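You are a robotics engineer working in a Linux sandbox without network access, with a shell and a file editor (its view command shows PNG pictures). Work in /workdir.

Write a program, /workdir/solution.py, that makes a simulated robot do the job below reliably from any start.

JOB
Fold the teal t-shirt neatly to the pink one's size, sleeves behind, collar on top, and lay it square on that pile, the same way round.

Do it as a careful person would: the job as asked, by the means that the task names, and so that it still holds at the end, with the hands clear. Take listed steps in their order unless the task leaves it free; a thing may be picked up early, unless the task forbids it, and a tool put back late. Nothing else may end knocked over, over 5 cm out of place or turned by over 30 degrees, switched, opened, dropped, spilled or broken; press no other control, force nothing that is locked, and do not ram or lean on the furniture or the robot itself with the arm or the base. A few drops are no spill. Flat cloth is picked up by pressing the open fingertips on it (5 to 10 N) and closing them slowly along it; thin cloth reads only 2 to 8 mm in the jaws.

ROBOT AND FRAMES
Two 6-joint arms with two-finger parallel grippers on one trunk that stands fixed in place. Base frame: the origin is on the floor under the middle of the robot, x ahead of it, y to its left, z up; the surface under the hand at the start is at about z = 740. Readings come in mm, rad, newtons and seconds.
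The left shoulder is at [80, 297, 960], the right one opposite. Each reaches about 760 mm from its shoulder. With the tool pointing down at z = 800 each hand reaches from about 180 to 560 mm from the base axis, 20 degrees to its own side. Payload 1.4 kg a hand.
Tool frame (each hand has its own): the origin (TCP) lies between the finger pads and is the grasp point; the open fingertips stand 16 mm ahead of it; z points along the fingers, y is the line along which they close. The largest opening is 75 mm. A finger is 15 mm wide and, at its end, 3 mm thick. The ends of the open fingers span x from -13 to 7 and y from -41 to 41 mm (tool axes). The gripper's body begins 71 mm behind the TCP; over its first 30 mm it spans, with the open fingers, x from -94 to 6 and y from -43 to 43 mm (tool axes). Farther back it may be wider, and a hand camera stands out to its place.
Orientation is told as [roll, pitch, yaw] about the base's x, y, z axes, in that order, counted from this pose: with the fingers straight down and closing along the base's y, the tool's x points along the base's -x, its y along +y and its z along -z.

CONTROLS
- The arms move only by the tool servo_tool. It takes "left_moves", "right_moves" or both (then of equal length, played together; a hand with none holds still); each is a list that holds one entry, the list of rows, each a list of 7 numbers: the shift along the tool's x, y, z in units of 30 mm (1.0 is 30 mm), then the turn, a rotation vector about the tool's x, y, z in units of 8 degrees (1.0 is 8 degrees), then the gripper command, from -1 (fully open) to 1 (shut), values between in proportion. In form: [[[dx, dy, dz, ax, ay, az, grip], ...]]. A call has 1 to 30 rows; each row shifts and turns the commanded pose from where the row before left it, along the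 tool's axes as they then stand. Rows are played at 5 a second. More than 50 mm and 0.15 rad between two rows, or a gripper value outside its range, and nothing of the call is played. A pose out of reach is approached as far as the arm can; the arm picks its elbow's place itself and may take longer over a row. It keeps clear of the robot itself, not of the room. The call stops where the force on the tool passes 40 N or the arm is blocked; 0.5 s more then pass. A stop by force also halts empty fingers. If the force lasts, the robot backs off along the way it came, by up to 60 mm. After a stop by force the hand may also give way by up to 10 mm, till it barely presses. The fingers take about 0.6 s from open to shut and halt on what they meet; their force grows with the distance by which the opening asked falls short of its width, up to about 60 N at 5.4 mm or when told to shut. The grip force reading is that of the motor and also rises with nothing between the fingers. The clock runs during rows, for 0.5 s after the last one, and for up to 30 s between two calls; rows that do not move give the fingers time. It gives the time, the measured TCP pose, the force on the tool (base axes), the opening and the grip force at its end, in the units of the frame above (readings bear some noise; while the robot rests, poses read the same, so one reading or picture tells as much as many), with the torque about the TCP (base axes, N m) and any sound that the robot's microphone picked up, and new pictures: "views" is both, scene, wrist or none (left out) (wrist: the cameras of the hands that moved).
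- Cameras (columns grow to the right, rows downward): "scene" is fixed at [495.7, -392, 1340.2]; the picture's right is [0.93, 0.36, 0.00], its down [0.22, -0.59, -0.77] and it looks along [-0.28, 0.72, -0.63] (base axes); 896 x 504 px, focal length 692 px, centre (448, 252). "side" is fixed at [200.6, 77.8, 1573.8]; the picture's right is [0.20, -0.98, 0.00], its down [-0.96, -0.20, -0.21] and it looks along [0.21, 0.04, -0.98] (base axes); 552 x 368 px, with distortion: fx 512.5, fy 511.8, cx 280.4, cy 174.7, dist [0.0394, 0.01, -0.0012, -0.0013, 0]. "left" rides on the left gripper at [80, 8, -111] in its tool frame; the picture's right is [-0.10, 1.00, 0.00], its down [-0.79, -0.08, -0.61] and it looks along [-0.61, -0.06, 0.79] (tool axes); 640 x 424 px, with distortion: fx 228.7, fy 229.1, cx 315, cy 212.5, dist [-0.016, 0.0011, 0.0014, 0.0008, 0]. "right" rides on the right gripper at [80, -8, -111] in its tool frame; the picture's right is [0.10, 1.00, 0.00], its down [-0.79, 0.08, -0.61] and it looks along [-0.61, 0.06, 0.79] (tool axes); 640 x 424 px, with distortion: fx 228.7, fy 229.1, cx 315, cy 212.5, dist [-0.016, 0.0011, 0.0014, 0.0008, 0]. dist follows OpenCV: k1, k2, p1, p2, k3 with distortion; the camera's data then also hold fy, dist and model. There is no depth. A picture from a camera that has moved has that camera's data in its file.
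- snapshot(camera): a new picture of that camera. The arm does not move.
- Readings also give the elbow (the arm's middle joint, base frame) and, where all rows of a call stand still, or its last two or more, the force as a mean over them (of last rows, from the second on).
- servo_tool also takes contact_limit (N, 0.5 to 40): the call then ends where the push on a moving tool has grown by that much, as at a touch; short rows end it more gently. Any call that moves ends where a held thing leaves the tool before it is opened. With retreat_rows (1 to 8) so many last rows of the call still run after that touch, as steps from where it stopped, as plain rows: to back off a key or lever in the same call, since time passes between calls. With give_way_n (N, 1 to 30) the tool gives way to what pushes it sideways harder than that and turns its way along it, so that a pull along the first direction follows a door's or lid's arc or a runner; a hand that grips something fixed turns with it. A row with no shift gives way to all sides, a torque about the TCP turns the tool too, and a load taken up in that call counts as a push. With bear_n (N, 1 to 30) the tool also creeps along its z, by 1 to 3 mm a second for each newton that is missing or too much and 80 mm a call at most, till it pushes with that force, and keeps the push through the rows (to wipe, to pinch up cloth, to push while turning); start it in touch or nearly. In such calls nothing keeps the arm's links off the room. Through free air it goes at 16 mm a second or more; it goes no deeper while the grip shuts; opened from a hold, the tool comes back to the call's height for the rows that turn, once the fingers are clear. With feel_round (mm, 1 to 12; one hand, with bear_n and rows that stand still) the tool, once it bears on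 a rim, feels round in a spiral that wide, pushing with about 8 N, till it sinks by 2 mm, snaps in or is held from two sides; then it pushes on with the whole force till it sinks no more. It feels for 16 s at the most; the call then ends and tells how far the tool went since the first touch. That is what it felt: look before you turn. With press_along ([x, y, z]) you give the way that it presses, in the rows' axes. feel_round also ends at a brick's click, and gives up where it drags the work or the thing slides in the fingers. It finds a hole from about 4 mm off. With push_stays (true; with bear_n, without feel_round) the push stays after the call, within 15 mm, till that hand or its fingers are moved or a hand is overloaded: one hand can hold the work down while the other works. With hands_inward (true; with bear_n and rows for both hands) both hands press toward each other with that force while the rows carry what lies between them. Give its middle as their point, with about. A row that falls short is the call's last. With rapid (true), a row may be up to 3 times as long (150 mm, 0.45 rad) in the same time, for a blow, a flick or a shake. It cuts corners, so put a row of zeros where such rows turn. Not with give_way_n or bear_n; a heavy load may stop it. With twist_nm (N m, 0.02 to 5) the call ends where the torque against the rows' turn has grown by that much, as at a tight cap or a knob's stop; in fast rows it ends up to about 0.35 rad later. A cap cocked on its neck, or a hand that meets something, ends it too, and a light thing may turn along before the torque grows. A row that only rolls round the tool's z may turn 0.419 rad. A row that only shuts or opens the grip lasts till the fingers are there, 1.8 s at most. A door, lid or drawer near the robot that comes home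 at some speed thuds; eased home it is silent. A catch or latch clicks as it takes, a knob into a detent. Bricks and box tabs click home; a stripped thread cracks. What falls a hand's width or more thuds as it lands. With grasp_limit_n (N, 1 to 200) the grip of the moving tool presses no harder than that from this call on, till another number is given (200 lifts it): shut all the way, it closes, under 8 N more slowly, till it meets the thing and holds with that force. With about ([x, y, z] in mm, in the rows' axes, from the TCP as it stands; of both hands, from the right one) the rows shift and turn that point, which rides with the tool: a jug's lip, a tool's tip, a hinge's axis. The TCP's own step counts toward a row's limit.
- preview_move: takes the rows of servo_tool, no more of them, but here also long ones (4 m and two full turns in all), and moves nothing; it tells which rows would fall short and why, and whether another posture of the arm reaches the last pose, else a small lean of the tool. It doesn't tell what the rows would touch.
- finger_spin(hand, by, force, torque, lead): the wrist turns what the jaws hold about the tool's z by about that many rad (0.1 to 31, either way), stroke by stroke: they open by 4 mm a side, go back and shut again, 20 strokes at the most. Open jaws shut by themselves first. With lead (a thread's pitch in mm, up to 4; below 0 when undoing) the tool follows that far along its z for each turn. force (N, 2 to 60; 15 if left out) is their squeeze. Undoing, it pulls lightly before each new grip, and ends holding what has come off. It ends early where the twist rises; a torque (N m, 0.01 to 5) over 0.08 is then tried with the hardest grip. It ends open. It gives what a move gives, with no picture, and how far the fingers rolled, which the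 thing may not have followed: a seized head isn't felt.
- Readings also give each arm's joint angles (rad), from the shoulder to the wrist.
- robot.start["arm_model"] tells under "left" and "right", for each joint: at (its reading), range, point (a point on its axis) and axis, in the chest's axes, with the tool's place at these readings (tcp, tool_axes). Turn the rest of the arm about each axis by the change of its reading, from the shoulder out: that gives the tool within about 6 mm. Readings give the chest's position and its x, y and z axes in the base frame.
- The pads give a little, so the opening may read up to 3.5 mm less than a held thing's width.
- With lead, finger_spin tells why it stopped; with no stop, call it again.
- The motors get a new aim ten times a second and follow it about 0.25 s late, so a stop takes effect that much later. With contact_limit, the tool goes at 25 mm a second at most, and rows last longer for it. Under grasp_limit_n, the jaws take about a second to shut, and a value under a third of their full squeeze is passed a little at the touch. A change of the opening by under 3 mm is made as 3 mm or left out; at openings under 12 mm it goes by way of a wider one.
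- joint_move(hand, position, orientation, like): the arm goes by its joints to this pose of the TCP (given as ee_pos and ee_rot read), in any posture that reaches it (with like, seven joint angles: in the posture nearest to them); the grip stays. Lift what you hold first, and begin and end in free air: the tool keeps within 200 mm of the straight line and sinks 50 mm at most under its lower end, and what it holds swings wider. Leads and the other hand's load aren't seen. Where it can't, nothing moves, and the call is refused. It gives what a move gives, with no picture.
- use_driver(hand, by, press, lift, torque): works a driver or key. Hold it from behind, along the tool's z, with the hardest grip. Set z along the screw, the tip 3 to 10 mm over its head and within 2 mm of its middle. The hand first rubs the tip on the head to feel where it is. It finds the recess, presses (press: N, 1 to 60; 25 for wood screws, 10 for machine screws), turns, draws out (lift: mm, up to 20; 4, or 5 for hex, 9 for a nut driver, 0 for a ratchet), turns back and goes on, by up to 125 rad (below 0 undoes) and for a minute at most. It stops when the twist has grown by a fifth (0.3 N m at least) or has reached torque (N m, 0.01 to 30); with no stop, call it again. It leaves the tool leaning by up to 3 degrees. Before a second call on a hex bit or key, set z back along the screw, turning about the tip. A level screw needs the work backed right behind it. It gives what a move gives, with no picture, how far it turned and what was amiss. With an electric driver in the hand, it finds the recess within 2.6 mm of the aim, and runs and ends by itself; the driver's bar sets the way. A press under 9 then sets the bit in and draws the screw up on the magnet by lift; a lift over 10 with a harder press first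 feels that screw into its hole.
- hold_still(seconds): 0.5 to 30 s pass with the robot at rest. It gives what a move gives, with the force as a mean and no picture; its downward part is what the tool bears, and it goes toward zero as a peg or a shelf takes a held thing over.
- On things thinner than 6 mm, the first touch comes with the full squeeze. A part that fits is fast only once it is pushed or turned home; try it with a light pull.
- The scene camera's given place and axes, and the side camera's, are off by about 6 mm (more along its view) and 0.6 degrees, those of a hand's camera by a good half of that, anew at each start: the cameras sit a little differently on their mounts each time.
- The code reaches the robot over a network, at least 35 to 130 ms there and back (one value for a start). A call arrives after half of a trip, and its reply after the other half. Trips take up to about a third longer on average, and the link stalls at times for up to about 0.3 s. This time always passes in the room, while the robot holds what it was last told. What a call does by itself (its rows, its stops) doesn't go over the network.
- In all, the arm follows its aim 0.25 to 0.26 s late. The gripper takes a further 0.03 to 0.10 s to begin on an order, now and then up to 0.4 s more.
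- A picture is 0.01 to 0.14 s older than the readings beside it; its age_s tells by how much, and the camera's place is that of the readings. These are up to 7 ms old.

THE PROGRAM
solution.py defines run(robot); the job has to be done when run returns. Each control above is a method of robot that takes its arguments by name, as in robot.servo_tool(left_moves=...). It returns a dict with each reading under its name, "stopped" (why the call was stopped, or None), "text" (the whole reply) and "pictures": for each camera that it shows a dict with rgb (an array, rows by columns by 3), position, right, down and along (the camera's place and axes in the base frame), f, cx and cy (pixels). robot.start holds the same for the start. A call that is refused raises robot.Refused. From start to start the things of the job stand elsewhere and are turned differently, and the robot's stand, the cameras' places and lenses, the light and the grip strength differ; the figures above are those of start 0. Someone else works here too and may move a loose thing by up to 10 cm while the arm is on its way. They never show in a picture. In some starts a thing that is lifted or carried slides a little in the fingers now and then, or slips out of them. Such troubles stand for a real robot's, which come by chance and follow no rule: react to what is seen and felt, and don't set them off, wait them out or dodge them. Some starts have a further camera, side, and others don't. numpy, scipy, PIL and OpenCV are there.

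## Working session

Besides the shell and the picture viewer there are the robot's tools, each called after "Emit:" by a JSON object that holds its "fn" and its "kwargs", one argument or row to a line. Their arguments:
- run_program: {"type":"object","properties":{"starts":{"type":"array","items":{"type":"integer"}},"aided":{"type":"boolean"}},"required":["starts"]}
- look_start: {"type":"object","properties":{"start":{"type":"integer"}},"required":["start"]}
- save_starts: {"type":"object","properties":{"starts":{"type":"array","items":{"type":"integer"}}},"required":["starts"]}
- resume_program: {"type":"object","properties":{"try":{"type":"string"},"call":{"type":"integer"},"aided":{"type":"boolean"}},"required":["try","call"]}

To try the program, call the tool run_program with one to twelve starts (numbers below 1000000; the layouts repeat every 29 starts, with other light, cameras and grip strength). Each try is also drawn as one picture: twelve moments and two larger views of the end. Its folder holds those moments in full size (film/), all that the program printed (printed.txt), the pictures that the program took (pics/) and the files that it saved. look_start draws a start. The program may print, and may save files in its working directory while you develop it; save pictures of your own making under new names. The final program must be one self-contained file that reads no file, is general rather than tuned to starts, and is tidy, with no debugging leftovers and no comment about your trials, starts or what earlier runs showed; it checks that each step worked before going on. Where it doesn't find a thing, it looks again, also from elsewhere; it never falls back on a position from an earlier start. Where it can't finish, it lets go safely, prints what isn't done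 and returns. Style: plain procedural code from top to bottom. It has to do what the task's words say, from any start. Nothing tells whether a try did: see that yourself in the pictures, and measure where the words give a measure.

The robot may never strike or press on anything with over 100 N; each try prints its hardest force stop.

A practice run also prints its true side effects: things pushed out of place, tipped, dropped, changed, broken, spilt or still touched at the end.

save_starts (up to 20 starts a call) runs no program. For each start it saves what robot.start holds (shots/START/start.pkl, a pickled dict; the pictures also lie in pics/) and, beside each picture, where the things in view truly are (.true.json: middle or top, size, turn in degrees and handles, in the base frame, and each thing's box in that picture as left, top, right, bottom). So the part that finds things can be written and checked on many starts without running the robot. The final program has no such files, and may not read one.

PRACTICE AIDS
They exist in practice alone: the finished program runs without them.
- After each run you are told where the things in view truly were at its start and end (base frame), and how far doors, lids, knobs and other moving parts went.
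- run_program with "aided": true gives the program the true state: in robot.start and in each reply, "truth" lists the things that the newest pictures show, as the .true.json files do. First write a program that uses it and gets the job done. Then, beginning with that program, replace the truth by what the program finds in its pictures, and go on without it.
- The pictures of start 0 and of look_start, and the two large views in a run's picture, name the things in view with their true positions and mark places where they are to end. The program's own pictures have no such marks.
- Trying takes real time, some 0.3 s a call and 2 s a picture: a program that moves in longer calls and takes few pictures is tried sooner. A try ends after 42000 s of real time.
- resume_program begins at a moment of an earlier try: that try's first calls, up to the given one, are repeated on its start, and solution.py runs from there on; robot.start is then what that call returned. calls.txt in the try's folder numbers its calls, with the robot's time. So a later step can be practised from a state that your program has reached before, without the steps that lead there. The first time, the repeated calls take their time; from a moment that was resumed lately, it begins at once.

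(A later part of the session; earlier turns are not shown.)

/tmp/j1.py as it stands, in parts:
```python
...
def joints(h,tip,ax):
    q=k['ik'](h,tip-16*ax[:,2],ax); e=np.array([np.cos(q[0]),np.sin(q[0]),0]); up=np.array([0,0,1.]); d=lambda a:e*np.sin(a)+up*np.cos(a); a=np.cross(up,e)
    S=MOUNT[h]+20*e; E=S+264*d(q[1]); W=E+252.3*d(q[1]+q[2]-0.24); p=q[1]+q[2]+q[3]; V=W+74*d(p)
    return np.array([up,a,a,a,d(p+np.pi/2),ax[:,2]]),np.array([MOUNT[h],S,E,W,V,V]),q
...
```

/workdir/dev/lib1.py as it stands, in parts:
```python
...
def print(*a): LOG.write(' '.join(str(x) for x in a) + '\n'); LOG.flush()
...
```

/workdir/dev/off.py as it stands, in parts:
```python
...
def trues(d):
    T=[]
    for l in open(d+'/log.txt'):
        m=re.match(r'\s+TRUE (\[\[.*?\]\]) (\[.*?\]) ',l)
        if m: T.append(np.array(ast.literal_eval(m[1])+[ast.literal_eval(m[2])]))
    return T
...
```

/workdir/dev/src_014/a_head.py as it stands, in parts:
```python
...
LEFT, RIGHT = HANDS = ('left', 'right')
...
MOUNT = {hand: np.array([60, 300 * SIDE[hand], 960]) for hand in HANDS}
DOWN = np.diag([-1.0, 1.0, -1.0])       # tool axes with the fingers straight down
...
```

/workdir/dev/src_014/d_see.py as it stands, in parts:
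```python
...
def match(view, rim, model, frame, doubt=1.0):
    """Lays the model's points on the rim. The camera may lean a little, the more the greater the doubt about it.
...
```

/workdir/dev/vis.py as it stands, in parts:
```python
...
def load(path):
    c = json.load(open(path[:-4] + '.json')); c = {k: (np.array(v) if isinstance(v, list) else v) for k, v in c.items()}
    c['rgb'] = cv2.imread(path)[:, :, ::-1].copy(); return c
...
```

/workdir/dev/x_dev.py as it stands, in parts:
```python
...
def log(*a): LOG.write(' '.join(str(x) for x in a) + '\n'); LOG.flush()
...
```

```bash
cd /workdir; cat src/e_job.py; cat dev/mk.sh; cat dev/var.py; cat dev/x_dev.py
```

```text
# ---------------------------------------------------------------- looking for things

def look(rig, camera):
    """A new picture; that of a hand's camera with the known errors of the arm's readings taken out."""
    view = read_picture(rig['robot'].snapshot(camera=camera)['pictures'][camera], rig['cast'][camera])
    if camera not in HANDS:
        return view
    tip, axes = read_pose(rig, camera)
    view.update(pivot=tip, free=~gripper_mask(view, tip, axes, rig['now'][camera + '_grip_width']))
    shift, turn = misreading(rig, camera, tip, axes)
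    return displaced(view, turn, shift + [0, 0, rig['errors'][camera]['height']])


def overview(rig, hands, step=(0, 0)):
    rig['opening'].update({h: 22 for h in hands})
    glide(rig, [{h: OVERVIEW[h] + aim_at(step, 0, 0) for h in hands}])


def calibrate(rig):
    """Finds the flat shirt with all cameras. Its known shape tells by how much each arm's readings are off."""
    for step in ((0, 0), (70, 60), (20, -90)):
        overview(rig, HANDS, step)
        fits = {h: search_shirt(look(rig, h), OUTLINE, range(-40, 41, 10), 10) for h in HANDS}
        if min(met for _, _, met in fits.values()) > 0.75:
            break
    else:
        raise Trouble('I do not see the teal t-shirt lying flat')
    frames = [frame for frame, _, _ in fits.values()]
    guess = np.mean(frames, axis=0)
    fixed = []
    for camera in set(rig['cast']) - set(HANDS):
        view = look(rig, camera)
        frame, _, met = match(view, flat_rim(view), OUTLINE, guess, 2)
        if met > 0.35 and abs(frame[2] - guess[2]) < 10 and np.linalg.norm(frame[:2] - guess[:2]) < 50:
            fixed.append(frame)
    angle = np.mean(fixed or frames, axis=0)[2]
    middle = np.mean([place(frame, (200, 0)) for frame in frames + fixed], axis=0)
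    shirt = np.r_[middle - 200 * heading(angle), angle]
    for hand, (frame, lean, _) in fits.items():
        tip, axes = read_pose(rig, hand)
        level, wrist = arm_axes(hand, tip, axes)
        turn = Rot.from_rotvec([0, 0, angle - frame[2]], degrees=True) * Rot.from_rotvec([*lean[:2], 0], degrees=True)
        rig['errors'][hand] = dict(shift=(place(shirt, within(frame, tip)) - tip[:2]) @ level[:2], height=lean[2],
                                   turn=np.linalg.solve(wrist, turn.as_rotvec(degrees=True)))
    return shirt


def find_shirt(rig):
    """The frame of the shirt while it lies flat."""
    for step in ((0, 0), (70, 60), (20, -90)):
        overview(rig, HANDS, step)
        frame, _, met = max((search_shirt(look(rig, h), OUTLINE, range(-40, 41, 10)) for h in HANDS), key=lambda fit: fit[2])
        if met > 0.6:
            return frame
    raise Trouble('I do not see the teal t-shirt lying flat')


def beside_pile(rig, middle):
    """The right hand's picture from where it has the whole pile in view."""
    glide(rig, [{RIGHT: aim_at((max(0.7 * middle[0] + 47, 250), middle[1] + 215), 1005, -4, -4)}])
    return look(rig, RIGHT)


def spot_pile(rig):
    """Roughly the middle of the pink shirt."""
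    for step in ((0, 0), (110, -110), (0, -280)):
        overview(rig, [RIGHT], step)
        view = look(rig, RIGHT)
        patch = largest_patch(view, view['pink'], PILE_RIM)
        if len(patch) > 4000:
            return patch.mean(0)
    raise Trouble('I do not see the pink t-shirt')


def find_pile(rig, middle):
    """The pink shirt's frame, size and outline; it is looked for first about the given middle."""
    for _ in range(4):
        view = beside_pile(rig, middle)
        patch = largest_patch(view, view['pink'], PILE_RIM)
        if len(patch) < 4000:
            middle = spot_pile(rig)
            continue
        frame, length, widths = measure(patch, 0)
        model = model_of(view, pile_rim(view), frame, PILE_RIM)
        model = model[(abs(model[:, :2]) < np.array([length, widths.max()]) / 2 + 12).all(1)]
        if len(np.unique(np.arctan2(model[:, 1], model[:, 0]) // 0.1)) > 53 and np.linalg.norm(frame[:2] - middle) < 20:
            return dict(frame=frame, length=length, width=widths.max(), model=model)
        middle = frame[:2]
    raise Trouble('I do not see the whole of the pink t-shirt')


# ---------------------------------------------------------------- the job

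def pinch(rig, grips):
    """Pinches the cloth up at grips, (x, y, yaw, tilt) for each hand; tells whether it was there and is held."""
    hands = list(grips)
    before = look(rig, 'scene')

    def over(height):
        return {h: aim_at((x, y), TABLE + height, yaw, tilt) for h, (x, y, yaw, tilt) in grips.items()}

    rig['opening'].update({h: PINCH for h in hands})
    glide(rig, [over(90), over(40)])
    if not stirred(before, look(rig, 'scene')):
        glide(rig, [over(17)], 100)
        bear(rig, hands, [PINCH] * 8, 0.4)
        bear(rig, hands, [*range(PINCH - 4, 7, -4), 0, 0, 0], 0.9)
        set_fingers(rig, hands, 0)
        shift(rig, hands, [(0, 0, 50)], watch=False)
        if all(holds(rig, h) for h in hands):
            return True
        glide(rig, [over(22)], 100, watch=False)
        set_fingers(rig, hands, 22)
    shift(rig, hands, [(0, 0, 90)])
    return False


def take_middle(rig, shirt):
    """Both hands pinch the flat shirt half way up, near its sides."""
    def grip(hand, frame):
        spot, yaw = place(frame, (MIDDLE, SIDE[hand] * WIDE)), frame[2] + {LEFT: -80, RIGHT: 70}[hand]
        return (*spot, yaw, least_tilt(rig, hand, spot, yaw))

    for _ in range(4):
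        glide(rig, [{h: aim_at(grip(h, shirt)[:2], TABLE + 130, *grip(h, shirt)[2:]) for h in HANDS}])
        views = {h: look(rig, h) for h in HANDS}
        fits = {h: match(view, flat_rim(view), OUTLINE, shirt) for h, view in views.items()}
        if min(met for _, _, met in fits.values()) > 0.5 and pinch(rig, {h: grip(h, fits[h][0]) for h in HANDS}):
            return
        shirt = find_shirt(rig)
    raise Trouble('I could not pick up the shirt')


def halve(rig, crease):
    """Hangs the shirt from its middle and lays it down toward the robot, so that its lower half ends up behind."""
    def key(frame, u, height):
        return {h: aim_at(place(frame, (u, SIDE[h] * (WIDE + TAUT))), TABLE + height, frame[2] + {LEFT: -80, RIGHT: 70}[h], 5) for h in HANDS}

    middle = np.mean([fingertips(rig, h)[:2] for h in HANDS], axis=0)
    above = np.r_[place(crease, (MIDDLE + 12, 0)), crease[2]]
    start = np.r_[middle, crease[2]]
    glide(rig, [key(start + 0.15 * (above - start), 0, 170), key(start + 0.5 * (above - start), 0, 275), key(above, 0, 285)], 140)
    glide(rig, [key(crease, u, height) for u, height in ((MIDDLE + 5, 242), (170, 165), (98, 97), (20, 40), (0, 15))], 120)
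    let_go(rig, HANDS, -15 * heading(crease[2]))


def take_side(rig, crease, fold):
    """Both hands pinch the halved shirt on its left fold line, the left one at the crease."""
    for _ in range(4):
        glide(rig, [{LEFT: OVERVIEW[LEFT] - aim_at((20, 20), 0, 0), RIGHT: aim_at((330, -220), 980, 20)}])
        view = look(rig, LEFT)
        crease, _, met = match(view, flat_rim(view), HALVED_OUTLINE, crease)
        spot = place(crease, (SPAN[LEFT], fold))
        if pinch(rig, {LEFT: (*spot, crease[2] - 8, 8)}):
            break
    else:
        raise Trouble('I could not pick up the halved shirt')
    glide(rig, [{LEFT: aim_at(spot, TABLE + 35, crease[2] - 8, 12, 55)}], 125)
    neck, yaw = np.r_[place(crease, (NECK - 8, 23)), crease[2] - 2], crease[2] + 25
    spot = place(neck, (SPAN[RIGHT] - NECK, fold))
    tilt = least_tilt(rig, RIGHT, spot, yaw)
    glide(rig, [{RIGHT: aim_at(spot - (0, 120), TABLE + 170, yaw, tilt)}])
    for _ in range(4):
        glide(rig, [{RIGHT: aim_at(spot - (0, 45), TABLE + 110, yaw, tilt)}])
        view = look(rig, RIGHT)
        found, _, met = match(view, flat_rim(view), COLLAR, neck, 0.3)
        spot = place(np.r_[found[:2], crease[2]], (SPAN[RIGHT] - NECK, fold + ASKEW))
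        if met > 0.4 and pinch(rig, {RIGHT: (*spot, yaw, tilt)}):
            return crease
    raise Trouble('I could not pick up the shoulder')


def lay_on_pile(rig, crease, pile, fold):
    """Hangs the halved shirt from its left fold line and lays it on the pile to and fro, so that both sides end up behind."""
    near = -pile['length'] / 2 + AHEAD
    frame = pile['frame']
    along = {LEFT: near + SPAN[LEFT] - STRETCH / 2, RIGHT: near + SPAN[RIGHT] + STRETCH / 2}
    swing = next(v for v in range(-SWING, 0, 2) if np.linalg.norm(place(frame, (along[LEFT], v)) - MOUNT[LEFT][:2]) < REACH)
    x, y = place(frame, (along[LEFT], swing)) - MOUNT[LEFT][:2]
    inward = min(np.degrees(np.arccos(1 - (REACH - np.hypot(x, y)) / 300)), 30)
    stretched = (-inward / 2, np.degrees(np.arctan2(y, x)) + 90 - inward / 2, 90)
    high = {LEFT: (0, 12, 82), RIGHT: (frame[2] + 25, 52, -15)}
    far = {LEFT: stretched, RIGHT: (frame[2] + 25, 48, -15)}
    back = {LEFT: (frame[2] - 8, 8, 62), RIGHT: (frame[2] + 25, 22, -20)}
    low = {LEFT: (frame[2] - 8, 6, 40), RIGHT: (frame[2] + 25, 12, -10)}

    def key(v, height, turns):
        return {h: aim_at(place(frame, (along[h], v)), PILE_TOP + height, *turns[h]) for h in HANDS}

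    def between(way, turned, z):
        start, end = rig['aim'], key(LAND, 400, high)
        return {h: np.r_[start[h][:2] + way * (end[h] - start[h])[:2], z, start[h][3:] + turned * (end[h] - start[h])[3:]] for h in HANDS}

    glide(rig, [between(0.05, 0.3, TABLE + 170), between(0.2, 0.8, TABLE + 350), between(0.45, 1, PILE_TOP + 400), between(1, 1, PILE_TOP + 400)], 125)
    turn = 2 * fold + TURN
    glide(rig, [key(LAND, 388, high), key(LAND - 8, 365, high), key(-25, 292, high), key(swing, 392 - LAND + swing, far), key(swing, turn - 22, far)], SPEED)
    glide(rig, [key(18, fold - 12, back), key(fold - 22, 35, low), key(fold - 7, 18, low)], SPEED)
    let_go(rig, HANDS, 22 * heading(frame[2] + 90))


def check_result(rig, pile):
    glide(rig, [{LEFT: aim_at((305, 50), 950, -12, 0, 20)}, {LEFT: OVERVIEW[LEFT]}])
    view = beside_pile(rig, pile['frame'][:2])
    patch = within(pile['frame'], largest_patch(view, view['teal'], PILE_TOP + 8))
    beyond = np.r_[patch.max(0), -patch.min(0)] - np.tile([pile['length'], pile['width']], 2) / 2
    print('beyond the far, left, near and right edge:', beyond.round())


def run(robot):
    rig = dict(robot=robot, now=robot.start, opening={h: 75 for h in HANDS}, aim={h: np.zeros(6) for h in HANDS},
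               errors={h: dict(shift=np.zeros(2), turn=np.zeros(3), height=0.0) for h in HANDS},
               cast={camera: colour_cast(picture) for camera, picture in robot.start['pictures'].items()})
    try:
        shirt = calibrate(rig)
        pile = find_pile(rig, spot_pile(rig))
        fold = (pile['width'] - NARROWER) / 2
        beside = max(place(pile['frame'], (u, pile['width'] / 2))[1] for u in (-120, 120)) + 185
        crease = np.array([290, np.clip(beside, -10, 30), 0])
        take_middle(rig, shirt)
        halve(rig, crease)
        crease = take_side(rig, crease, fold)
        lay_on_pile(rig, crease, pile, fold)
        check_result(rig, pile)
    except Trouble as trouble:
        print('Not done:', trouble)
cd /workdir; cat src/a_head.py src/b_kin.py src/c_move.py src/d_see.py src/e_job.py dev/x_dev.py dev/var.py > solution.py
VAR = {8: dict(), 4: dict(), 27: dict(STRETCH=-8), 11: dict(STRETCH=-8), 13: dict(SWING=76), 17: dict(ASKEW=8),
       12: dict(SWING=76), 1: dict(SWING=60), 0: dict(ASKEW=8, SWING=76), 22: dict(LAND=100, SWING=76), 7: dict(LAND=100), 26: dict(SWING=60)}


# ---- dev logging (not part of the final program)
import os, time, traceback, sys, pickle
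np.set_printoptions(precision=1, suppress=True, linewidth=200)
LOG = open('log.txt', 'w'); T0 = time.time(); N = [0]; RIG = []
def log(*a): LOG.write(' '.join(str(x) for x in a) + '\n'); LOG.flush()
def start_number(): return int(os.environ.get('DRY') or os.getcwd().split('start')[-1])
def stage():
    names = [f.name for f in traceback.extract_stack()]; names = names[names.index("run") + 2:] if 'run' in names else names
    return '/'.join(n for n in dict.fromkeys(names) if n not in ('stage', 'play', 'glide', 'match', 'run', 'look', 'logged', '<dictcomp>', 'servo_tool'))[:30]
_play, _match, _look, _run, _measure, _stirred = play, match, look, run, measure, stirred
def true_teal(r):
    for t in r.get('truth', []):
        if 'teal' in t['name']: log('   TRUE', np.array(t['own_corners']).astype(int).tolist(), t['neck'], t['top_z'], 'wall %.0f' % (time.time() - T0))
def play(rig, rows, **kw):
    RIG[:] = [rig]
    st = stage(); extra = (st in SHOW) and 'bear_n' not in kw
    _play(rig, rows, **kw, **({'views': 'both'} if extra else {})); r = rig['now']; N[0] += 1
    for h in rows:
        log('%3d %-26s t=%.1f %s' % (N[0], st, r['clock'], h[0]), fingertips(rig, h), np.degrees(r[h + '_ee_rot']).round(), 'F', np.array(r[h + '_ft_force']).round(), 'w', r[h + '_grip_width'], r[h + '_grasp_force'], r['stopped'] or '')
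    for l in r['text'].split('\n'):
        if 'reach' in l or 'sound' in l or 'left the' in l: log('   !!', l[:200])
    if extra:
        true_teal(r)
        if 'side' in rig['cast'] and st.startswith('lay_on_pile'): rig['robot'].snapshot(camera='side'); N[0] += 1
SHOW = ('lay_on_pile', 'halve', 'halve/let_go/shift', 'take_side/pinch/set_fingers')
def look(rig, camera):
    N[0] += 1; v = _look(rig, camera)
    if not os.environ.get('DRY'): pickle.dump({k: v[k] for k in ('lens', 'position', 'pivot', 'axes')}, open('view_%03d_%s.pkl' % (N[0], camera), 'wb'))
    return v
def match(view, rim, model, frame, *a):
    r = _match(view, rim, model, frame, *a)
    if 'search' in [f.name[:6] for f in traceback.extract_stack()]: return r
    log('    match', stage(), 'frame', r[0], 'moved', r[0] - frame, 'lean', r[1], 'met %.2f' % r[2], len(rim[0])); return r
def stirred(a, b):
    log('    stirred', [int((~grown(~(a['teal'] & b['wood'] | a['wood'] & b['teal']), k)).sum()) for k in (0, 2, 4)]); return _stirred(a, b)
_search = search_shirt
def search_shirt(*a):
    r = _search(*a); log('    search', stage(), r[0], 'lean', r[1], 'met %.2f' % r[2]); return r
def measure(patch, near):
    r = _measure(patch, near); log('    measure', stage(), r[0], 'len %.0f' % r[1], r[2].round()); return r
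def logged(f):
    def logged(rig, *a):
        r = f(rig, *a); log('  =', f.__name__, {k: v for k, v in r.items() if k != 'model'} if isinstance(r, dict) else r, rig['errors'] if f.__name__ == 'calibrate' else '', a[0] if f.__name__ == 'pinch' and print is None else ''); return r
    return logged
calibrate, find_pile = (logged(f) for f in (calibrate, find_pile))
_pinch = pinch
def pinch(rig, grips):
    log('  grips', {h: np.array(g) for h, g in grips.items()}); return _pinch(rig, grips)
def run(robot):
    v = VAR.get(start_number(), {}); globals().update(v); log('VAR', v)
    _run(robot)
    if not os.environ.get('DRY'):
        rig = RIG[0]
        if not any(holds(rig, h) for h in HANDS) and 'PILE' in globals(): final_views(rig)
        for cam in ('scene', 'side'):
            if cam in robot.start['pictures']: true_teal(robot.snapshot(camera=cam))
_check = check_result
def check_result(rig, pile):
    globals()['PILE'] = pile; return _check(rig, pile)
def final_views(rig):
    f = PILE['frame']
    glide(rig, [{RIGHT: aim_at(place(f, (0, -25)), 1040, f[2] + 88, 0)}]); look(rig, RIGHT)
    glide(rig, [{RIGHT: aim_at((230, -540), 1000, 0, 0), LEFT: aim_at(place(f, (0, 190)), 900, f[2] - 90, 15)}]); look(rig, LEFT)
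    glide(rig, [{LEFT: aim_at((300, 300), 1000, 0, 0)}])
```

```bash
cd /workdir; cat /tmp/j1.py; echo ------; cat /tmp/j3.py; echo ------; cat /tmp/j4.py; echo -----; cat dev/x_cal.py; echo; cat dev/off.py; cat dev/hang.py; cat dev/land.py; cat dev/fin.py
```

```text
import sys; sys.path.insert(0,'/workdir/dev')
from off import *
k={}
for f in ('base','kin'): exec(open(f'/workdir/dev/{f}.py').read(),k)
def joints(h,tip,ax):
    q=k['ik'](h,tip-16*ax[:,2],ax); e=np.array([np.cos(q[0]),np.sin(q[0]),0]); up=np.array([0,0,1.]); d=lambda a:e*np.sin(a)+up*np.cos(a); a=np.cross(up,e)
    S=MOUNT[h]+20*e; E=S+264*d(q[1]); W=E+252.3*d(q[1]+q[2]-0.24); p=q[1]+q[2]+q[3]; V=W+74*d(p)
    return np.array([up,a,a,a,d(p+np.pi/2),ax[:,2]]),np.array([MOUNT[h],S,E,W,V,V]),q
data={}
for d in runs('013')+runs('014'):
    s=int(d.split('start')[-1]); t=vis.truth(s)['teal t-shirt']; oc=np.array(t['own_corners'])[:,:2]; o=(oc[0]+oc[1])/2; w=(oc[0]-oc[1])+(oc[3]-oc[2])
    F=np.r_[o,np.degrees(np.arctan2(-w[0],w[1]))]; st=vis.start(s)
    for h in HANDS:
        c=st['pictures'][h]; p,R=k['pose'](st,h); mp,mA=R.T@(np.array(c['position'])-p),np.array([c['right'],c['down'],c['along']])@R
        P=solo(d,h); P=[f'{d}/pics/000_{h}.png',P[0]]+[x for x in P if 10<int(x.split('/')[-1][:3])<16][:1]
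        for path in P:
            c=vis.load(path); v=read_picture(c,colour_cast(vis.load(f'{d}/pics/000_{h}.png')))
            ax=v['axes'].T@mA; u,_,vt=np.linalg.svd(ax); ax=u@vt; tip=v['position']-ax@mp+16*ax[:,2]
            v.update(pivot=tip,free=~gripper_mask(v,tip,ax,75 if '000' in path else 22))
            fr,lean,met=search_shirt(v,OUTLINE,[0],30); fr,l2,met=match(leaned(v,lean),flat_rim(v),OUTLINE,fr,30); v2=leaned(leaned(v,lean),l2)
            if met<0.8: print('skip',path,met); continue
            turn=Rot.from_rotvec([0,0,F[2]-fr[2]],degrees=True)*Rot.from_matrix(v2['axes'].T@v['axes'])
            sh=np.r_[place(F,within(fr,tip)),v2['pivot'][2]]-tip
            data.setdefault((s,h),[]).append((tip,ax,turn.as_rotvec(degrees=True),sh,path.split('/')[-1][:3],d[-11:]))
        l=[x for x in open(d+'/log.txt')]
pickle.dump(data,open('/tmp/jd.pkl','wb'))
for key in list(data)[:6]:
    for tip,ax,turn,sh,n,d in data[key]: print(key,n,np.degrees(joints(key[1],tip,ax)[2]).round(),'turn',turn,'shift',sh)
------
exec(open('/tmp/j1.py').read().split('data={}')[0])
data={}
for d in runs('015'):
    s=int(d.split('start')[-1]); t=vis.truth(s)['teal t-shirt']; oc=np.array(t['own_corners'])[:,:2]; o=(oc[0]+oc[1])/2; w=(oc[0]-oc[1])+(oc[3]-oc[2])
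    F=np.r_[o,np.degrees(np.arctan2(-w[0],w[1]))]; st=vis.start(s)
    for h,r in pickle.load(open(d+'/cal.pkl','rb')):
        c=st['pictures'][h]; p,R=k['pose'](st,h); mp,mA=R.T@(np.array(c['position'])-p),np.array([c['right'],c['down'],c['along']])@R
        v=read_picture(r['pictures'][h],colour_cast(c)); ax=v['axes'].T@mA; u,_,vt=np.linalg.svd(ax); ax=u@vt; tip=v['position']-ax@mp+16*ax[:,2]
        v.update(pivot=tip,free=~gripper_mask(v,tip,ax,22))
        if (s,h) in data:
            t0,a0,turn,sh=data[s,h][0][:4]; turn=np.radians(turn); q0=joints(h,t0,a0)[2][0]; q1=joints(h,tip,ax)[2][0]
            T0=Rot.from_rotvec(Rot.from_rotvec([0,0,q1-q0]).apply(turn)).as_matrix(); v2=displaced(v,T0,[0,0,0]); fr=F
        else: fr,lean,met=search_shirt(v,OUTLINE,[0],30); v2=leaned(v,lean)
        for it in range(3): fr,lean,met=match(v2,flat_rim(v),OUTLINE,fr,30); v2=leaned(v2,lean)
        turn=Rot.from_rotvec([0,0,F[2]-fr[2]],degrees=True)*Rot.from_matrix(v2['axes'].T@v['axes'])
        sh=np.r_[place(F,within(fr,tip)),v2['pivot'][2]]-tip
        data.setdefault((s,h),[]).append((tip,ax,turn.as_rotvec(degrees=True),sh,met,np.zeros(7)))
pickle.dump(data,open('/tmp/jd.pkl','wb'))
for key in [(8,'left'),(8,'right')]:
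    for tip,ax,turn,sh,met,q in data[key]: print(key,np.degrees(joints(key[1],tip,ax)[2]).round(),'turn',turn,'shift',sh,'met %.2f'%met)
------
exec(open('/tmp/j1.py').read().split('data={}')[0])
data=pickle.load(open('/tmp/jd.pkl','rb')); W=np.array([4,4,4,1,1,1.])
def J(h,tip,ax,parts):
    A,P,q=joints(h,tip,ax); Z=np.zeros((3,3))
    B=dict(q=np.vstack([A.T,np.cross(A,tip-P).T*np.pi/180]),ts=np.vstack([Z,ax]),tt=np.vstack([ax,Z]),bs=np.vstack([Z,np.eye(3)]),
           bt=np.vstack([np.eye(3),np.cross(np.eye(3),tip-MOUNT[h]).T*np.pi/180]))
    # gravity flex: torque of ~2kg at tool + arm
    com=tip-ax[:,2]*130-44*ax[:,0]; g=np.array([0,0,-1.]); tq=np.array([np.cross(com-P[i],g)@A[i] for i in range(6)])/300
    B['g']=(B['q']*tq)[:,1:5]
    return np.hstack([B[p] for p in parts])
for parts in (['q'],['q','ts'],['q','ts','tt'],['q','ts','g'],['q','ts','bs'],['q','ts','tt','g'],['q','ts','tt','bs','bt','g']):
    R=[];X=[]
    for (s,h),D in data.items():
        D=[x for x in D if x[4]>0.9]; M=np.vstack([J(h,x[0],x[1],parts)*W[:,None] for x in D]); y=np.concatenate([np.r_[x[2],x[3]]*W for x in D])
        x=np.linalg.solve(M.T@M+0.05*np.eye(M.shape[1]),M.T@y); R.append((y-M@x).reshape(-1,6)/W); X.append(x)
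    print(parts,'rms',np.sqrt((np.vstack(R)**2).mean(0)).round(2).tolist())
    if parts in(['q','ts','g'],['q','ts']):
        for key,x in zip(data,X): print('   ',key,x)
-----
POSES = {'left': [[450, -9, 924, 33, 37, 2], [367, 110, 946, 59, -13, -1], [268, 225, 904, 5, 2, 50], [267, 199, 933, 29, -7, 64], [333, -10, 968, 36, 37, 70], [302, -13, 906, 27, 51, 66], [266, 4, 1003, -10, 66, 62], [458, 320, 936, -91, -5, 1], [290, 280, 1009, -74, 27, -47], [286, 232, 923, -64, -1, -65], [350, 70, 1086, -95, -8, -37], [380, 300, 1052, -27, 56, -65], [290, 320, 1050, 4, 48, -61]], 'right': [[337, -134, 923, -12, -15, -8], [365, -151, 914, 50, 32, -59], [303, -90, 903, 50, 69, -69], [310, 130, 989, -18, 44, -68], [320, 140, 935, 1, 60, -58], [310, 130, 921, -30, 1, -26], [263, -27, 943, 36, 35, 67], [351, -197, 904, 8, 68, 48], [437, -156, 910, 76, 58, 67], [600, -133, 915, 86, 65, 60], [565, -161, 934, 96, 64, 16], [287, -44, 910, 79, -10, 3], [263, -124, 948, 90, 53, 37]]}

def _run(robot):
    rig = dict(robot=robot, now=robot.start, opening={h: 22 for h in HANDS}, aim={h: np.zeros(6) for h in HANDS},
               errors={h: dict(shift=np.zeros(2), turn=np.zeros(3), height=0.0) for h in HANDS},
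               cast={camera: colour_cast(picture) for camera, picture in robot.start['pictures'].items()})
    got = []
    for h, park in ((LEFT, {LEFT: OVERVIEW[LEFT], RIGHT: aim_at((260, -480), 1000, 0)}), (RIGHT, {LEFT: aim_at((260, 350), 1000, 0), RIGHT: OVERVIEW[RIGHT]})):
        glide(rig, [{LEFT: OVERVIEW[LEFT]}], 240); glide(rig, [park], 240)
        for aim in [OVERVIEW[h]] + POSES[h]:
            try: glide(rig, [{h: np.array(aim, float)}], 230)
            except Trouble as t: log('trouble', t)
            r = robot.snapshot(camera=h); got.append((h, {k: v for k, v in r.items() if k != 'truth'}))
    if not os.environ.get('DRY'): pickle.dump(got, open('cal.pkl', 'wb'))

"""offline access to a run's views"""
import sys,glob,re,pickle,json,ast; sys.path.insert(0,'/workdir/dev')
import vis, numpy as np, cv2
ns={}
for f in ('a_head','b_kin','c_move','d_see','e_job'): exec(open(f'/workdir/src/{f}.py').read(),ns)
globals().update({k:v for k,v in ns.items() if k[:2]!='__'})
np.set_printoptions(precision=1,suppress=True,linewidth=220)
def runs(b): return sorted(glob.glob(f'/workdir/runs/{b}_start*'),key=lambda d:int(d.split('start')[-1]))
def solo(d,cam):
    pics=sorted(glob.glob(d+'/pics/*.png')); n=lambda p:p.split('/')[-1][:3]
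    return [p for p in pics if p.endswith(cam+'.png') and sum(n(q)==n(p) for q in pics)==1]
def get(path):
    d=path.split('/pics/')[0]; cam=path.split('_')[-1][:-4]
    c=vis.load(path); view=read_picture(c,colour_cast(vis.load(f'{d}/pics/000_{cam}.png')))
    k=solo(d,cam).index(path); v=pickle.load(open(sorted(glob.glob(f'{d}/view_*_{cam}.pkl'))[k],'rb'))
    view.update(v); view['rgb']=cv2.undistort(c['rgb'],view['lens'],np.array(c.get('dist',np.zeros(5)),float)); return view
def trues(d):
    T=[]
    for l in open(d+'/log.txt'):
        m=re.match(r'\s+TRUE (\[\[.*?\]\]) (\[.*?\]) ',l)
        if m: T.append(np.array(ast.literal_eval(m[1])+[ast.literal_eval(m[2])]))
    return T
def logged(d,word): return [np.array(re.search(r'\[(.*?)\]',l)[1].split(),float) for l in open(d+'/log.txt') if word in l]
def tiles(ims,n,out):
    ims=ims+[ims[0]*0]*(-len(ims)%n); cv2.imwrite(out,np.vstack([np.hstack(ims[i:i+n]) for i in range(0,len(ims),n)]))
import sys; sys.path.insert(0,'/workdir/dev')
from off import *
b=sys.argv[1]; order=sys.argv[2].split(',') if len(sys.argv)>2 else [d.split('start')[-1] for d in runs(b)]
A=[];B=[];C=[]
for s in order:
    d=f'/workdir/runs/{b}_start{s}'; pics=sorted(glob.glob(d+'/pics/*.png')); n=lambda p:p.split('/')[-1][:3]
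    tri=[p[:-9] for p in pics if p.endswith('_left.png') and sum(n(q)==n(p) for q in pics)==3]
    lines=[l for l in open(d+'/log.txt') if 'lay_on_pile  ' in l or 'lay_on_pile/let_go/set' in l]
    tips=np.array([re.search(r'\[(.*?)\]',l)[1].split() for l in lines],float); T=trues(d); k=-(len(tips)//2-1)
    print(s,'R-L',*[(r-l).round() for l,r in zip(tips[::2],tips[1::2])],'neck-R',(T[k-2][4]-tips[1]).round(),'hemL-R',(T[k-2][0]-tips[1]).round(),'slvL-L',(T[k-2][3]-tips[0]).round(), re.findall(r"'turn': array\((.*?)\)",''.join(l for l in open(d+'/log.txt') if '= calib' in l)))
    for L,cam in ((A,'right'),(B,'left'),(C,'scene')):
        im=cv2.imread(tri[k]+f'_{cam}.png'); im=im[:,:500] if cam=='scene' else im[:300,150:] ; im=cv2.resize(im,None,fx=320/im.shape[1],fy=320/im.shape[1],interpolation=cv2.INTER_AREA); cv2.putText(im,s,(4,18),0,0.7,(0,255,255),2); L.append(im)
tiles(A+B,6,'/tmp/a.png'); tiles(C,6,'/tmp/b.png')
import sys,re,glob,ast,numpy as np
sys.path.insert(0,'/workdir/dev')
from vis import truth
np.set_printoptions(precision=0,suppress=True,linewidth=240)
def pile(s):
    t=[v for k,v in truth(s%29).items() if 'pink' in k][0]; return t
for d in sorted(glob.glob(f'/workdir/runs/{sys.argv[1]}_start*'),key=lambda d:int(d.split('start')[-1])):
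    L=open(d+'/log.txt').read().split('\n'); T=[]
    for l in L:
        m=re.match(r'\s+TRUE (\[\[.*?\]\]) (\[.*?\]) ',l)
        if m: T.append(np.array(ast.literal_eval(m[1])+[ast.literal_eval(m[2])]))
    f=np.array(re.search(r"'frame': array\(\[(.*?)\]",[l for l in L if '= find_pile' in l][-1]).group(1).split(','),float)
    a=np.radians(f[2]); R=np.array([[np.cos(a),-np.sin(a)],[np.sin(a),np.cos(a)]])
    w=lambda p:np.r_[(p[:2]-f[:2])@R,p[2]-781].round().astype(int).tolist()
    print(d.split('start')[-1],L[0][4:].replace("'",''),'| slvR',w(T[-5][2]),w(T[-4][2]),w(T[-1][2]),'hemR',w(T[-5][1]),w(T[-4][1]),w(T[-1][1]),'| hemL',w(T[-1][0]),'slvL',w(T[-1][3]),'neck',w(T[-1][4]))
"""final views of a batch: python3 dev/fin.py BATCH [which] ; which: top(-1 right) / beside(-2 right) / left"""
import sys, glob, pickle, re; sys.path.insert(0,'/workdir/dev')
from vis import *
def corrected(path):
    c=load(path); d=path.split('/pics/')[0]; cam=path.split('_')[-1][:-4]
    views=sorted(glob.glob(f'{d}/view_*_{cam}.pkl')); best=None
    for v in views:
        v=pickle.load(open(v,'rb')); e=np.linalg.norm(v['position']-c['position'])+100*np.abs(v['axes']-cam_axes(c)).max()
        if best is None or e<best[0]+1e-9: best=(e,v)
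    if best and best[0]<45: v=best[1]; c=dict(c,position=v['position'],right=v['axes'][0],down=v['axes'][1],along=v['axes'][2])
    return c
def frame_of(d):
    l=[l for l in open(d+'/log.txt') if '= find_pile' in l][-1]; return np.array(re.search(r"'frame': array\(\[(.*?)\]",l).group(1).split(','),float)
def view(path,f,z=795,R=190,s=0.8):
    c=corrected(path); a=np.radians(f[2]); U,V=np.meshgrid(np.arange(R,-R,-s),np.arange(R,-R,-s),indexing='ij')
    X=f[0]+U*np.cos(a)-V*np.sin(a); Y=f[1]+U*np.sin(a)+V*np.cos(a)
    uv=project(c,np.stack([X,Y,np.full_like(X,z)],-1)).astype(np.float32)
    im=np.ascontiguousarray(cv2.remap(c['rgb'],uv[...,0],uv[...,1],cv2.INTER_CUBIC)[:,:,::-1])
    cv2.rectangle(im,(int((R-107)/s),int((R-121)/s)),(int((R+107)/s),int((R+121)/s)),(255,255,255),1)
    cv2.putText(im,path.split('runs/')[-1].split('/pics')[0]+' '+open(path.split('/pics')[0]+'/log.txt').readline()[4:-1].replace("'",''),(4,14),0,0.5,(0,255,255),1); return im
def grid(ims,n,out):
    ims=ims+[ims[0]*0]*(-len(ims)%n); cv2.imwrite(out,np.vstack([np.hstack(ims[i:i+n]) for i in range(0,len(ims),n)]))
if __name__=='__main__':
    ds=sorted(glob.glob(f'/workdir/runs/{sys.argv[1]}_start*'),key=lambda d:int(d.split('start')[-1]))
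    grid([view(sorted(glob.glob(d+'/pics/*_right.png'))[-1],frame_of(d)) for d in ds],4,'/tmp/top.png')
    def raw(d,cam,k,box):
        im=cv2.imread(sorted(glob.glob(d+f'/pics/*_{cam}.png'))[k])[box]; im=cv2.resize(im,None,fx=475/im.shape[1],fy=475/im.shape[1],interpolation=cv2.INTER_CUBIC); cv2.putText(im,d.split('/')[-1],(4,14),0,0.5,(0,255,255),1); return im
    grid([raw(d,'left',-1,np.s_[0:300,100:540]) for d in ds],4,'/tmp/left.png')
    grid([raw(d,'right',-2,np.s_[20:300,0:320]) for d in ds],4,'/tmp/beside.png')
```

```bash
cd /workdir; cp /tmp/j1.py /tmp/j3.py /tmp/j4.py /tmp/jd.pkl dev/; cat > /tmp/j5.py <<'E'
exec(open('/tmp/j1.py').read().split('data={}')[0])
data=pickle.load(open('/tmp/jd.pkl','rb')); W=np.array([4,4,4,1,1,1.])
def J(h,tip,ax,parts):
    A,P,q=joints(h,tip,ax); Z=np.zeros((3,3)); e=np.array([np.cos(q[0]),np.sin(q[0]),0]); up=np.array([0,0,1.]); a=A[1]
    B=dict(q=np.vstack([A.T,np.cross(A,tip-P).T*np.pi/180]),ts=np.vstack([Z,ax]),tt=np.vstack([ax,Z]),bs=np.vstack([Z,np.eye(3)]),
           bt=np.vstack([np.eye(3),np.cross(np.eye(3),tip-MOUNT[h]).T*np.pi/180]))
    B['qr']=np.vstack([A.T,np.zeros((3,6))]); B['qs']=np.vstack([np.zeros((3,6)),np.cross(A,tip-P).T*np.pi/180])
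    B['os']=np.vstack([Z,np.c_[e,a,up]])
    un=lambda v:v/np.linalg.norm(v)
    B['len']=np.vstack([np.zeros((3,4)),np.c_[un(P[2]-P[1]),un(P[3]-P[2]),un(P[4]-P[3]),A[4]]])
    com=tip-ax[:,2]*130-44*ax[:,0]; g=np.array([0,0,-1.]); tq=np.array([np.cross(com-P[i],g)@A[i] for i in range(6)])/300
    B['g']=(B['q']*tq)[:,1:]
    B['b']=(B['q']*np.tanh(tq*20))[:,3:]
    B['sc']=B['q']*(np.array(q)-[0,0.3,1.5,1,0,0])
    return np.hstack([B[p] for p in parts])
for parts in (['q','ts'],['qr','qs'],['q','bs'],['q','os'],['q','ts','bs'],['q','ts','os'],['q','ts','len'],['q','ts','bs','b'],['q','ts','bs','g'],['q','ts','bs','sc'],['q','ts','os','sc'],['q','sc'],['q','sc','bs'],['q','sc','ts']):
    R=[];X=[];L=[]
    for (s,h),D in data.items():
        D=[x for x in D if x[4]>0.9]; M=np.vstack([J(h,x[0],x[1],parts)*W[:,None] for x in D]); y=np.concatenate([np.r_[x[2],x[3]]*W for x in D])
        x=np.linalg.solve(M.T@M+0.05*np.eye(M.shape[1]),M.T@y); R.append((y-M@x).reshape(-1,6)/W); X.append(x)
        for i in range(len(D)):
            m=np.ones(len(y),bool); m[6*i:6*i+6]=0; x=np.linalg.solve(M[m].T@M[m]+0.1*np.eye(M.shape[1]),M[m].T@y[m]); L.append((y-M@x)[~m]/W)
    print(parts,M.shape[1],'rms',np.sqrt((np.vstack(R)**2).mean(0)).round(2).tolist(),'loo',np.sqrt((np.vstack(L)**2).mean(0)).round(2).tolist())
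    if parts in(['q','ts','bs'],['qr','qs'],['q','ts','bs','sc']):
        for key,x in zip(data,X): print('   ',key,x)
E
python3 /tmp/j5.py
```

```text
['q', 'ts'] 9 rms [0.6, 0.68, 0.6, 4.12, 3.32, 4.38] loo [0.67, 0.74, 0.66, 4.8, 4.32, 5.25]
['qr', 'qs'] 12 rms [0.57, 0.49, 0.49, 6.66, 5.44, 4.89] loo [0.65, 0.53, 0.56, 7.53, 6.4, 6.71]
    (4, 'left') [-0.2 -1.  -1.  -1.  -2.3  2.3 -4.6 -1.  -0.9  1.6 -6.7  1.4]
    (4, 'right') [ 0.4 -1.  -1.  -1.   0.6  3.5  1.5 -3.5  3.5 -3.3 -0.6 -5.5]
    (8, 'left') [ 0.5 -1.1 -1.1 -1.1  0.4  1.  -2.4 -1.8 -0.   1.5 -2.4 -3.6]
    (8, 'right') [ 0.2  0.3  0.3  0.3  2.5  2.1 -0.2  0.8 -0.7  1.5  1.2  0.5]
    (9, 'left') [ 0.5  0.6  0.6  0.6  0.4 -0.6  1.8  1.  -0.2  0.5  2.6  4.8]
    (9, 'right') [ 0.8  0.1  0.1  0.1  2.3  2.5  0.4 -1.1  1.   0.3  0.6 -5.4]
    (11, 'left') [ 0.2 -1.  -1.  -1.  -0.2  2.8 -2.7 -3.   1.1 -0.4 -1.3  7.3]
    (11, 'right') [-0.2  0.7  0.7  0.7  0.6  1.7 -1.4  0.8  0.6  0.7 -0.1 -6.3]
    (13, 'left') [ 0.9 -0.3 -0.3 -0.3  1.1  4.6 -0.4 -1.   0.4  0.2  0.9  4. ]
    (13, 'right') [-0.7  1.   1.   1.  -0.4  3.1 -2.3  0.2  0.2  2.2 -3.3 -6. ]
    (17, 'left') [ 0.4  0.2  0.2  0.2  0.5  0.1  1.   1.   0.3 -0.1  1.1 -0.4]
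    (17, 'right') [ -0.5   1.1   1.1   1.1   0.2  -2.2  -2.2   1.9  -1.7   2.1  -1.  -11.2]
    (22, 'left') [ 0.1  0.7  0.7  0.7 -0.5 -1.9  1.4 -0.1  0.6  0.5  1.3 -3.6]
    (22, 'right') [-0.3  0.1  0.1  0.1  0.2 -2.   0.   0.1  0.3  0.3 -0.6 -5.4]
    (27, 'left') [-0.5 -1.7 -1.7 -1.7 -1.7  0.7 -3.9 -2.1 -1.1  1.6 -5.3  3. ]
    (27, 'right') [ 0.2  0.6  0.6  0.6  1.6 -1.4 -0.8  0.8 -1.1  2.3  0.3 -3.7]
['q', 'bs'] 9 rms [0.57, 0.59, 0.48, 3.77, 3.94, 3.95] loo [0.64, 0.64, 0.55, 4.42, 4.84, 4.69]
['q', 'os'] 9 rms [0.6, 0.61, 0.59, 5.0, 6.25, 3.9] loo [0.7, 0.66, 0.66, 5.86, 7.35, 5.17]
['q', 'ts', 'bs'] 12 rms [0.56, 0.56, 0.45, 2.39, 2.29, 2.36] loo [0.64, 0.61, 0.51, 3.1, 3.14, 3.5]
    (4, 'left') [ -0.3   0.1  -0.6  -2.6  -2.3   2.3   8.8   2.7  -7.9 -13.9  -5.1  -1.3]
    (4, 'right') [  0.3  -0.8   2.2  -4.3   0.5   3.5   3.8  -1.3 -12.4  -8.2  -0.7   0.5]
    (8, 'left') [  0.6  -0.1  -0.   -3.3   0.5   1.   10.3  -1.7  -8.4 -16.1  -3.1  -0.6]
    (8, 'right') [ 0.3 -1.2  1.4  0.9  2.4  2.2  3.   0.3 -4.6  8.5  5.5 -6.5]
    (9, 'left') [ 0.6  0.4  0.1  1.3  0.7 -0.5 -3.5  2.9  2.2  3.5 -0.4  0.5]
    (9, 'right') [  0.7  -1.7   2.7  -0.5   2.2   2.5   4.   -2.  -11.6   7.7   4.9  -4.5]
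    (11, 'left') [  0.3  -0.1  -0.   -2.9  -0.1   2.8   3.4   2.2  -9.  -13.9  -3.5  -1.1]
    (11, 'right') [-0.3 -0.7  2.4  0.6  0.5  1.7  0.7 -3.6 -3.4 11.3  2.1 -3.8]
    (13, 'left') [ 0.8  0.3 -0.3 -0.9  1.2  4.6  0.6 -0.1 -5.8 -8.6 -2.2 -1.5]
    (13, 'right') [-0.5 -1.1  1.9  2.2 -0.6  3.2  4.9 -1.  -8.1 15.9  0.5 -6. ]
    (17, 'left') [ 0.6  0.   0.2  0.5  0.6  0.2  3.3 -0.4  4.2  2.5 -0.4 -1.5]
    (17, 'right') [-0.3 -1.1  2.3  2.2  0.1 -2.1 -6.8 -4.9 -2.5 17.   5.2 -3.6]
    (22, 'left') [ 0.3 -0.2  1.   1.3 -0.3 -1.8 -0.6 -2.5 -4.3  8.4 -0.6  0.1]
    (22, 'right') [-0.2 -0.4  1.2 -0.4  0.  -1.9  2.  -2.6 -4.1  1.5  4.3 -2.1]
    (27, 'left') [ -0.4  -0.3  -0.8  -4.1  -1.7   0.8   0.7   4.   -8.9 -24.4  -1.7  -1.5]
    (27, 'right') [-0.1  0.   0.7  1.3  1.3 -1.5 -1.8 -1.1 -7.3  6.1  3.9 -1.5]
['q', 'ts', 'os'] 12 rms [0.57, 0.57, 0.5, 2.64, 3.2, 2.73] loo [0.66, 0.61, 0.55, 3.57, 4.69, 3.91]
['q', 'ts', 'len'] 13 rms [0.63, 0.57, 0.64, 2.89, 2.8, 2.44] loo [0.71, 0.63, 0.69, 3.84, 3.99, 3.96]
['q', 'ts', 'bs', 'b'] 15 rms [0.55, 0.57, 0.47, 2.26, 2.2, 2.24] loo [0.64, 0.64, 0.54, 3.01, 3.07, 3.36]
['q', 'ts', 'bs', 'g'] 17 rms [0.5, 0.55, 0.47, 2.17, 2.03, 1.92] loo [0.62, 0.66, 0.53, 2.96, 2.95, 3.37]
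['q', 'ts', 'bs', 'sc'] 18 rms [0.5, 0.48, 0.45, 2.14, 1.93, 1.83] loo [0.69, 0.73, 0.61, 3.08, 2.78, 3.63]
    (4, 'left') [ -0.1  -0.7   0.2  -2.3  -2.4   2.1   8.4   2.5  -7.2 -10.8  -6.2  -1.7   0.6   0.6  -0.4  -0.7  -0.2  -0.1]
    (4, 'right') [-0.4 -1.9  2.5 -3.9  0.7  4.1  3.5 -1.3 -8.  -5.7  1.7  0.9  1.   2.7  2.2  1.   0.3 -0.8]
    (8, 'left') [  0.7  -0.5   0.3  -3.    0.5   1.   10.1  -1.6  -9.  -13.8  -3.8  -1.9   0.4   0.6   0.   -0.2  -0.5  -0.1]
    (8, 'right') [ 0.4 -0.6  0.3  1.1  2.4  2.5  3.3  0.8 -1.7  6.4  2.  -4.6  0.1  0.3  0.9 -0.  -0.2 -0.3]
    (9, 'left') [ 0.6 -0.6  0.9  1.9  0.5 -0.7 -3.4  2.3  2.5  7.7 -1.4 -0.8  0.4  1.  -0.5 -1.3 -0.  -0.1]
    (9, 'right') [ 0.9 -0.9  0.9 -0.   2.3  2.8  3.7 -1.6 -7.4  4.1  0.4 -2.3 -0.   0.9  2.   0.6 -0.  -0.3]
    (11, 'left') [  0.3  -0.5  -0.1  -2.3  -0.3   2.6   2.5   2.   -7.2 -12.3  -3.5  -2.2   0.7   0.9   0.2  -0.4  -0.4  -0.2]
    (11, 'right') [ 0.6 -0.2  0.8  1.3  0.8  2.9  0.1 -3.8 -0.2 10.1 -2.2 -2.8 -0.5  1.4  1.4  0.4  0.3 -1. ]
    (13, 'left') [ 0.9 -0.2  0.1 -0.6  1.2  4.5  0.7 -0.2 -6.6 -5.9 -2.8 -3.2  0.3  0.7 -0.1 -0.4 -0.4 -0.1]
    (13, 'right') [-0.5 -0.6  0.9  2.3 -0.6  3.7  5.3 -0.5 -4.9 14.  -3.2 -4.3  0.2  0.4  1.   0.  -0.4 -0.5]
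    (17, 'left') [ 0.5 -0.3  0.2  0.8  0.5  0.1  3.4 -0.6  4.4  4.2 -0.4 -2.6  0.2  0.6 -0.  -0.5 -0.3 -0.2]
    (17, 'right') [ 0.  -0.3  0.9  2.6  0.1 -1.8 -6.4 -4.6 -0.6 14.3  1.2 -2.6 -0.3  0.5  0.7 -0.2 -0.3 -0.3]
    (22, 'left') [ 0.2 -0.7  1.2  1.9 -0.4 -1.9 -0.6 -3.  -3.8 11.  -0.9 -1.2  0.2  0.9 -0.1 -0.8 -0.1 -0.2]
    (22, 'right') [-0.1 -0.6  1.  -0.3  0.1 -1.7  2.4 -2.4 -3.4  1.7  3.6 -2.6 -0.   0.4  0.1 -0.3 -0.  -0.3]
    (27, 'left') [ -0.5  -0.8  -0.6  -3.5  -1.7   0.7   0.7   3.9  -9.7 -20.8  -2.6  -3.7   0.2   1.1   0.1  -0.5  -0.3  -0.2]
    (27, 'right') [ 0.9  0.9 -1.   1.6  1.3 -1.1 -0.1 -1.1 -6.5  4.  -0.8 -1.4 -0.8  0.8  0.9 -0.1 -0.6 -0.5]
['q', 'ts', 'os', 'sc'] 18 rms [0.54, 0.47, 0.49, 2.58, 2.57, 1.99] loo [0.8, 0.74, 0.67, 3.99, 3.88, 3.72]
['q', 'sc'] 12 rms [0.74, 0.9, 0.84, 4.43, 4.07, 3.02] loo [1.06, 1.2, 1.01, 5.17, 4.96, 4.84]
['q', 'sc', 'bs'] 15 rms [0.53, 0.56, 0.48, 3.11, 3.26, 2.47] loo [0.78, 0.82, 0.67, 4.04, 4.28, 4.23]
['q', 'sc', 'ts'] 15 rms [0.64, 0.64, 0.57, 3.1, 2.7, 2.69] loo [0.89, 0.88, 0.74, 4.09, 3.78, 4.27]
```

```bash
cd /workdir; cat > /tmp/j6.py <<'E'
exec(open('/tmp/j5.py').read().split('for parts in (')[0])
def fit(key,parts):
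    D=[x for x in data[key] if x[4]>0.9]; h=key[1]; M=np.vstack([J(h,x[0],x[1],parts)*W[:,None] for x in D]); y=np.concatenate([np.r_[x[2],x[3]]*W for x in D])
    return np.linalg.solve(M.T@M+0.1*np.eye(M.shape[1]),M.T@y)
parts=['q','ts','bs']
def lines(d,word):
    out=[]
    for l in open(d+'/log.txt'):
        m=re.match(r'\s*\d+ (\S+)\s+t=\S+ (l|r) \[(.*?)\] \[(.*?)\]',l)
        if m and m[1]==word: out.append(({'l':'left','r':'right'}[m[2]],np.array(m[3].split(),float),Rot.from_euler('xyz',np.array(m[4].split(),float),degrees=True).as_matrix()@DOWN))
    return out
Z=[]
for s in (4,8,11,13,17,22,27):
    d=f'/workdir/runs/014_start{s}'; X={h:fit((s,h),parts) for h in HANDS}
    for w in ('take_middle/pinch/set_fingers','take_side/pinch/set_fingers'):
        for h,tip,ax in lines(d,w):
            x=X[h].copy(); a=J(h,tip,ax,parts)@x; x[6:9]=0; b=J(h,tip,ax,parts)@x
            Z.append([tip[2],tip[2]+a[5],tip[2]+b[5]]); print(s,w[:9],h[0],np.array(Z[-1]))
    L=lines(d,'lay_on_pile'); T=trues(d); r=[]
    for ts in (1,0):
        p={}
        for h,tip,ax in L[:2]:
            x=X[h].copy(); x[6:9]*=ts; p[h]=tip+(J(h,tip,ax,parts)@x)[3:]
        r.append(p[RIGHT]-p[LEFT])
    print('   HANG',s,'read',L[1][1]-L[0][1],'with ts',r[0],'without',r[1],'slvR-neck',(T[-6][2]-T[-6][4]),(T[-5][2]-T[-5][4]))
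print(np.mean(Z,0),np.std(Z,0))
E
python3 /tmp/j6.py
```

```text
4 take_midd l [739.5 747.1 739.6]
4 take_midd r [742.8 751.4 739.4]
4 take_side l [743.3 748.9 742.1]
4 take_side r [742.2 754.1 746.7]
   HANG 4 read [160.5 -21.7  -0.3] with ts [169.6 -23.4   0.3] without [169.1 -10.6  -5.3] slvR-neck [-122. -210.   -5.] [-146.  -34. -240.]
8 take_midd l [740.3 747.8 739.2]
8 take_midd r [747.3 745.8 743.2]
8 take_side l [745.7 752.1 745. ]
8 take_side r [752.5 749.9 748.5]
   HANG 8 read [164.1  -7.2  -3.4] with ts [184.8 -11.4 -27.7] without [177.5  -3.6 -24.8] slvR-neck [ -99. -233.   39.] [-141.  -59. -239.]
11 take_midd l [740.  747.7 738.7]
11 take_midd r [744.  739.8 736.8]
11 take_side l [743.4 751.  742.4]
11 take_side r [757.1 747.  745.1]
   HANG 11 read [153.9   5.1  -4.6] with ts [174.5  -5.5 -27.8] without [169.4   7.6 -28.5] slvR-neck [-100. -183.   19.] [-146.  -41. -232.]
13 take_midd l [741.5 743.9 738.1]
13 take_midd r [747.  746.  739.8]
13 take_side l [744.8 748.4 742.8]
13 take_side r [759.1 748.2 746. ]
   HANG 13 read [167.4  17.8  -6. ] with ts [170.2   2.8 -20.6] without [174.7  14.4 -18.9] slvR-neck [ -67. -220.    5.] [-133.  -71. -240.]
17 take_midd l [741.5 734.4 738.7]
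17 take_midd r [742.3 741.8 739. ]
17 take_side l [745.  738.1 742.8]
17 take_side r [755.7 750.1 745.4]
   HANG 17 read [161.4 -33.7   0. ] with ts [167.9 -37.3  -5.3] without [161.4 -36.5 -10.9] slvR-neck [-117. -199.   -6.] [-140.  -26. -245.]
22 take_midd l [741.4 742.7 738.7]
22 take_midd r [742.7 743.3 739.4]
22 take_side l [746.1 748.1 743.7]
22 take_side r [750.3 748.6 746.3]
   HANG 22 read [169.4  24.4  -2.1] with ts [157.5  15.8   0.3] without [159.3  24.5   3.1] slvR-neck [ -93. -246.   -3.] [ -76.  -50. -274.]
27 take_midd l [739.4 750.8 742.2]
27 take_midd r [748.2 748.  740.8]
27 take_side l [743.2 752.2 743.3]
27 take_side r [751.6 750.9 743.9]
   HANG 27 read [150.3  -5.1   3.3] with ts [174.1 -13.9 -20.4] without [174.5   0.  -27.1] slvR-neck [-101. -178.   30.] [-154.  -63. -228.]
[745.6 747.1 742.1] [5.3 4.5 3. ]
```

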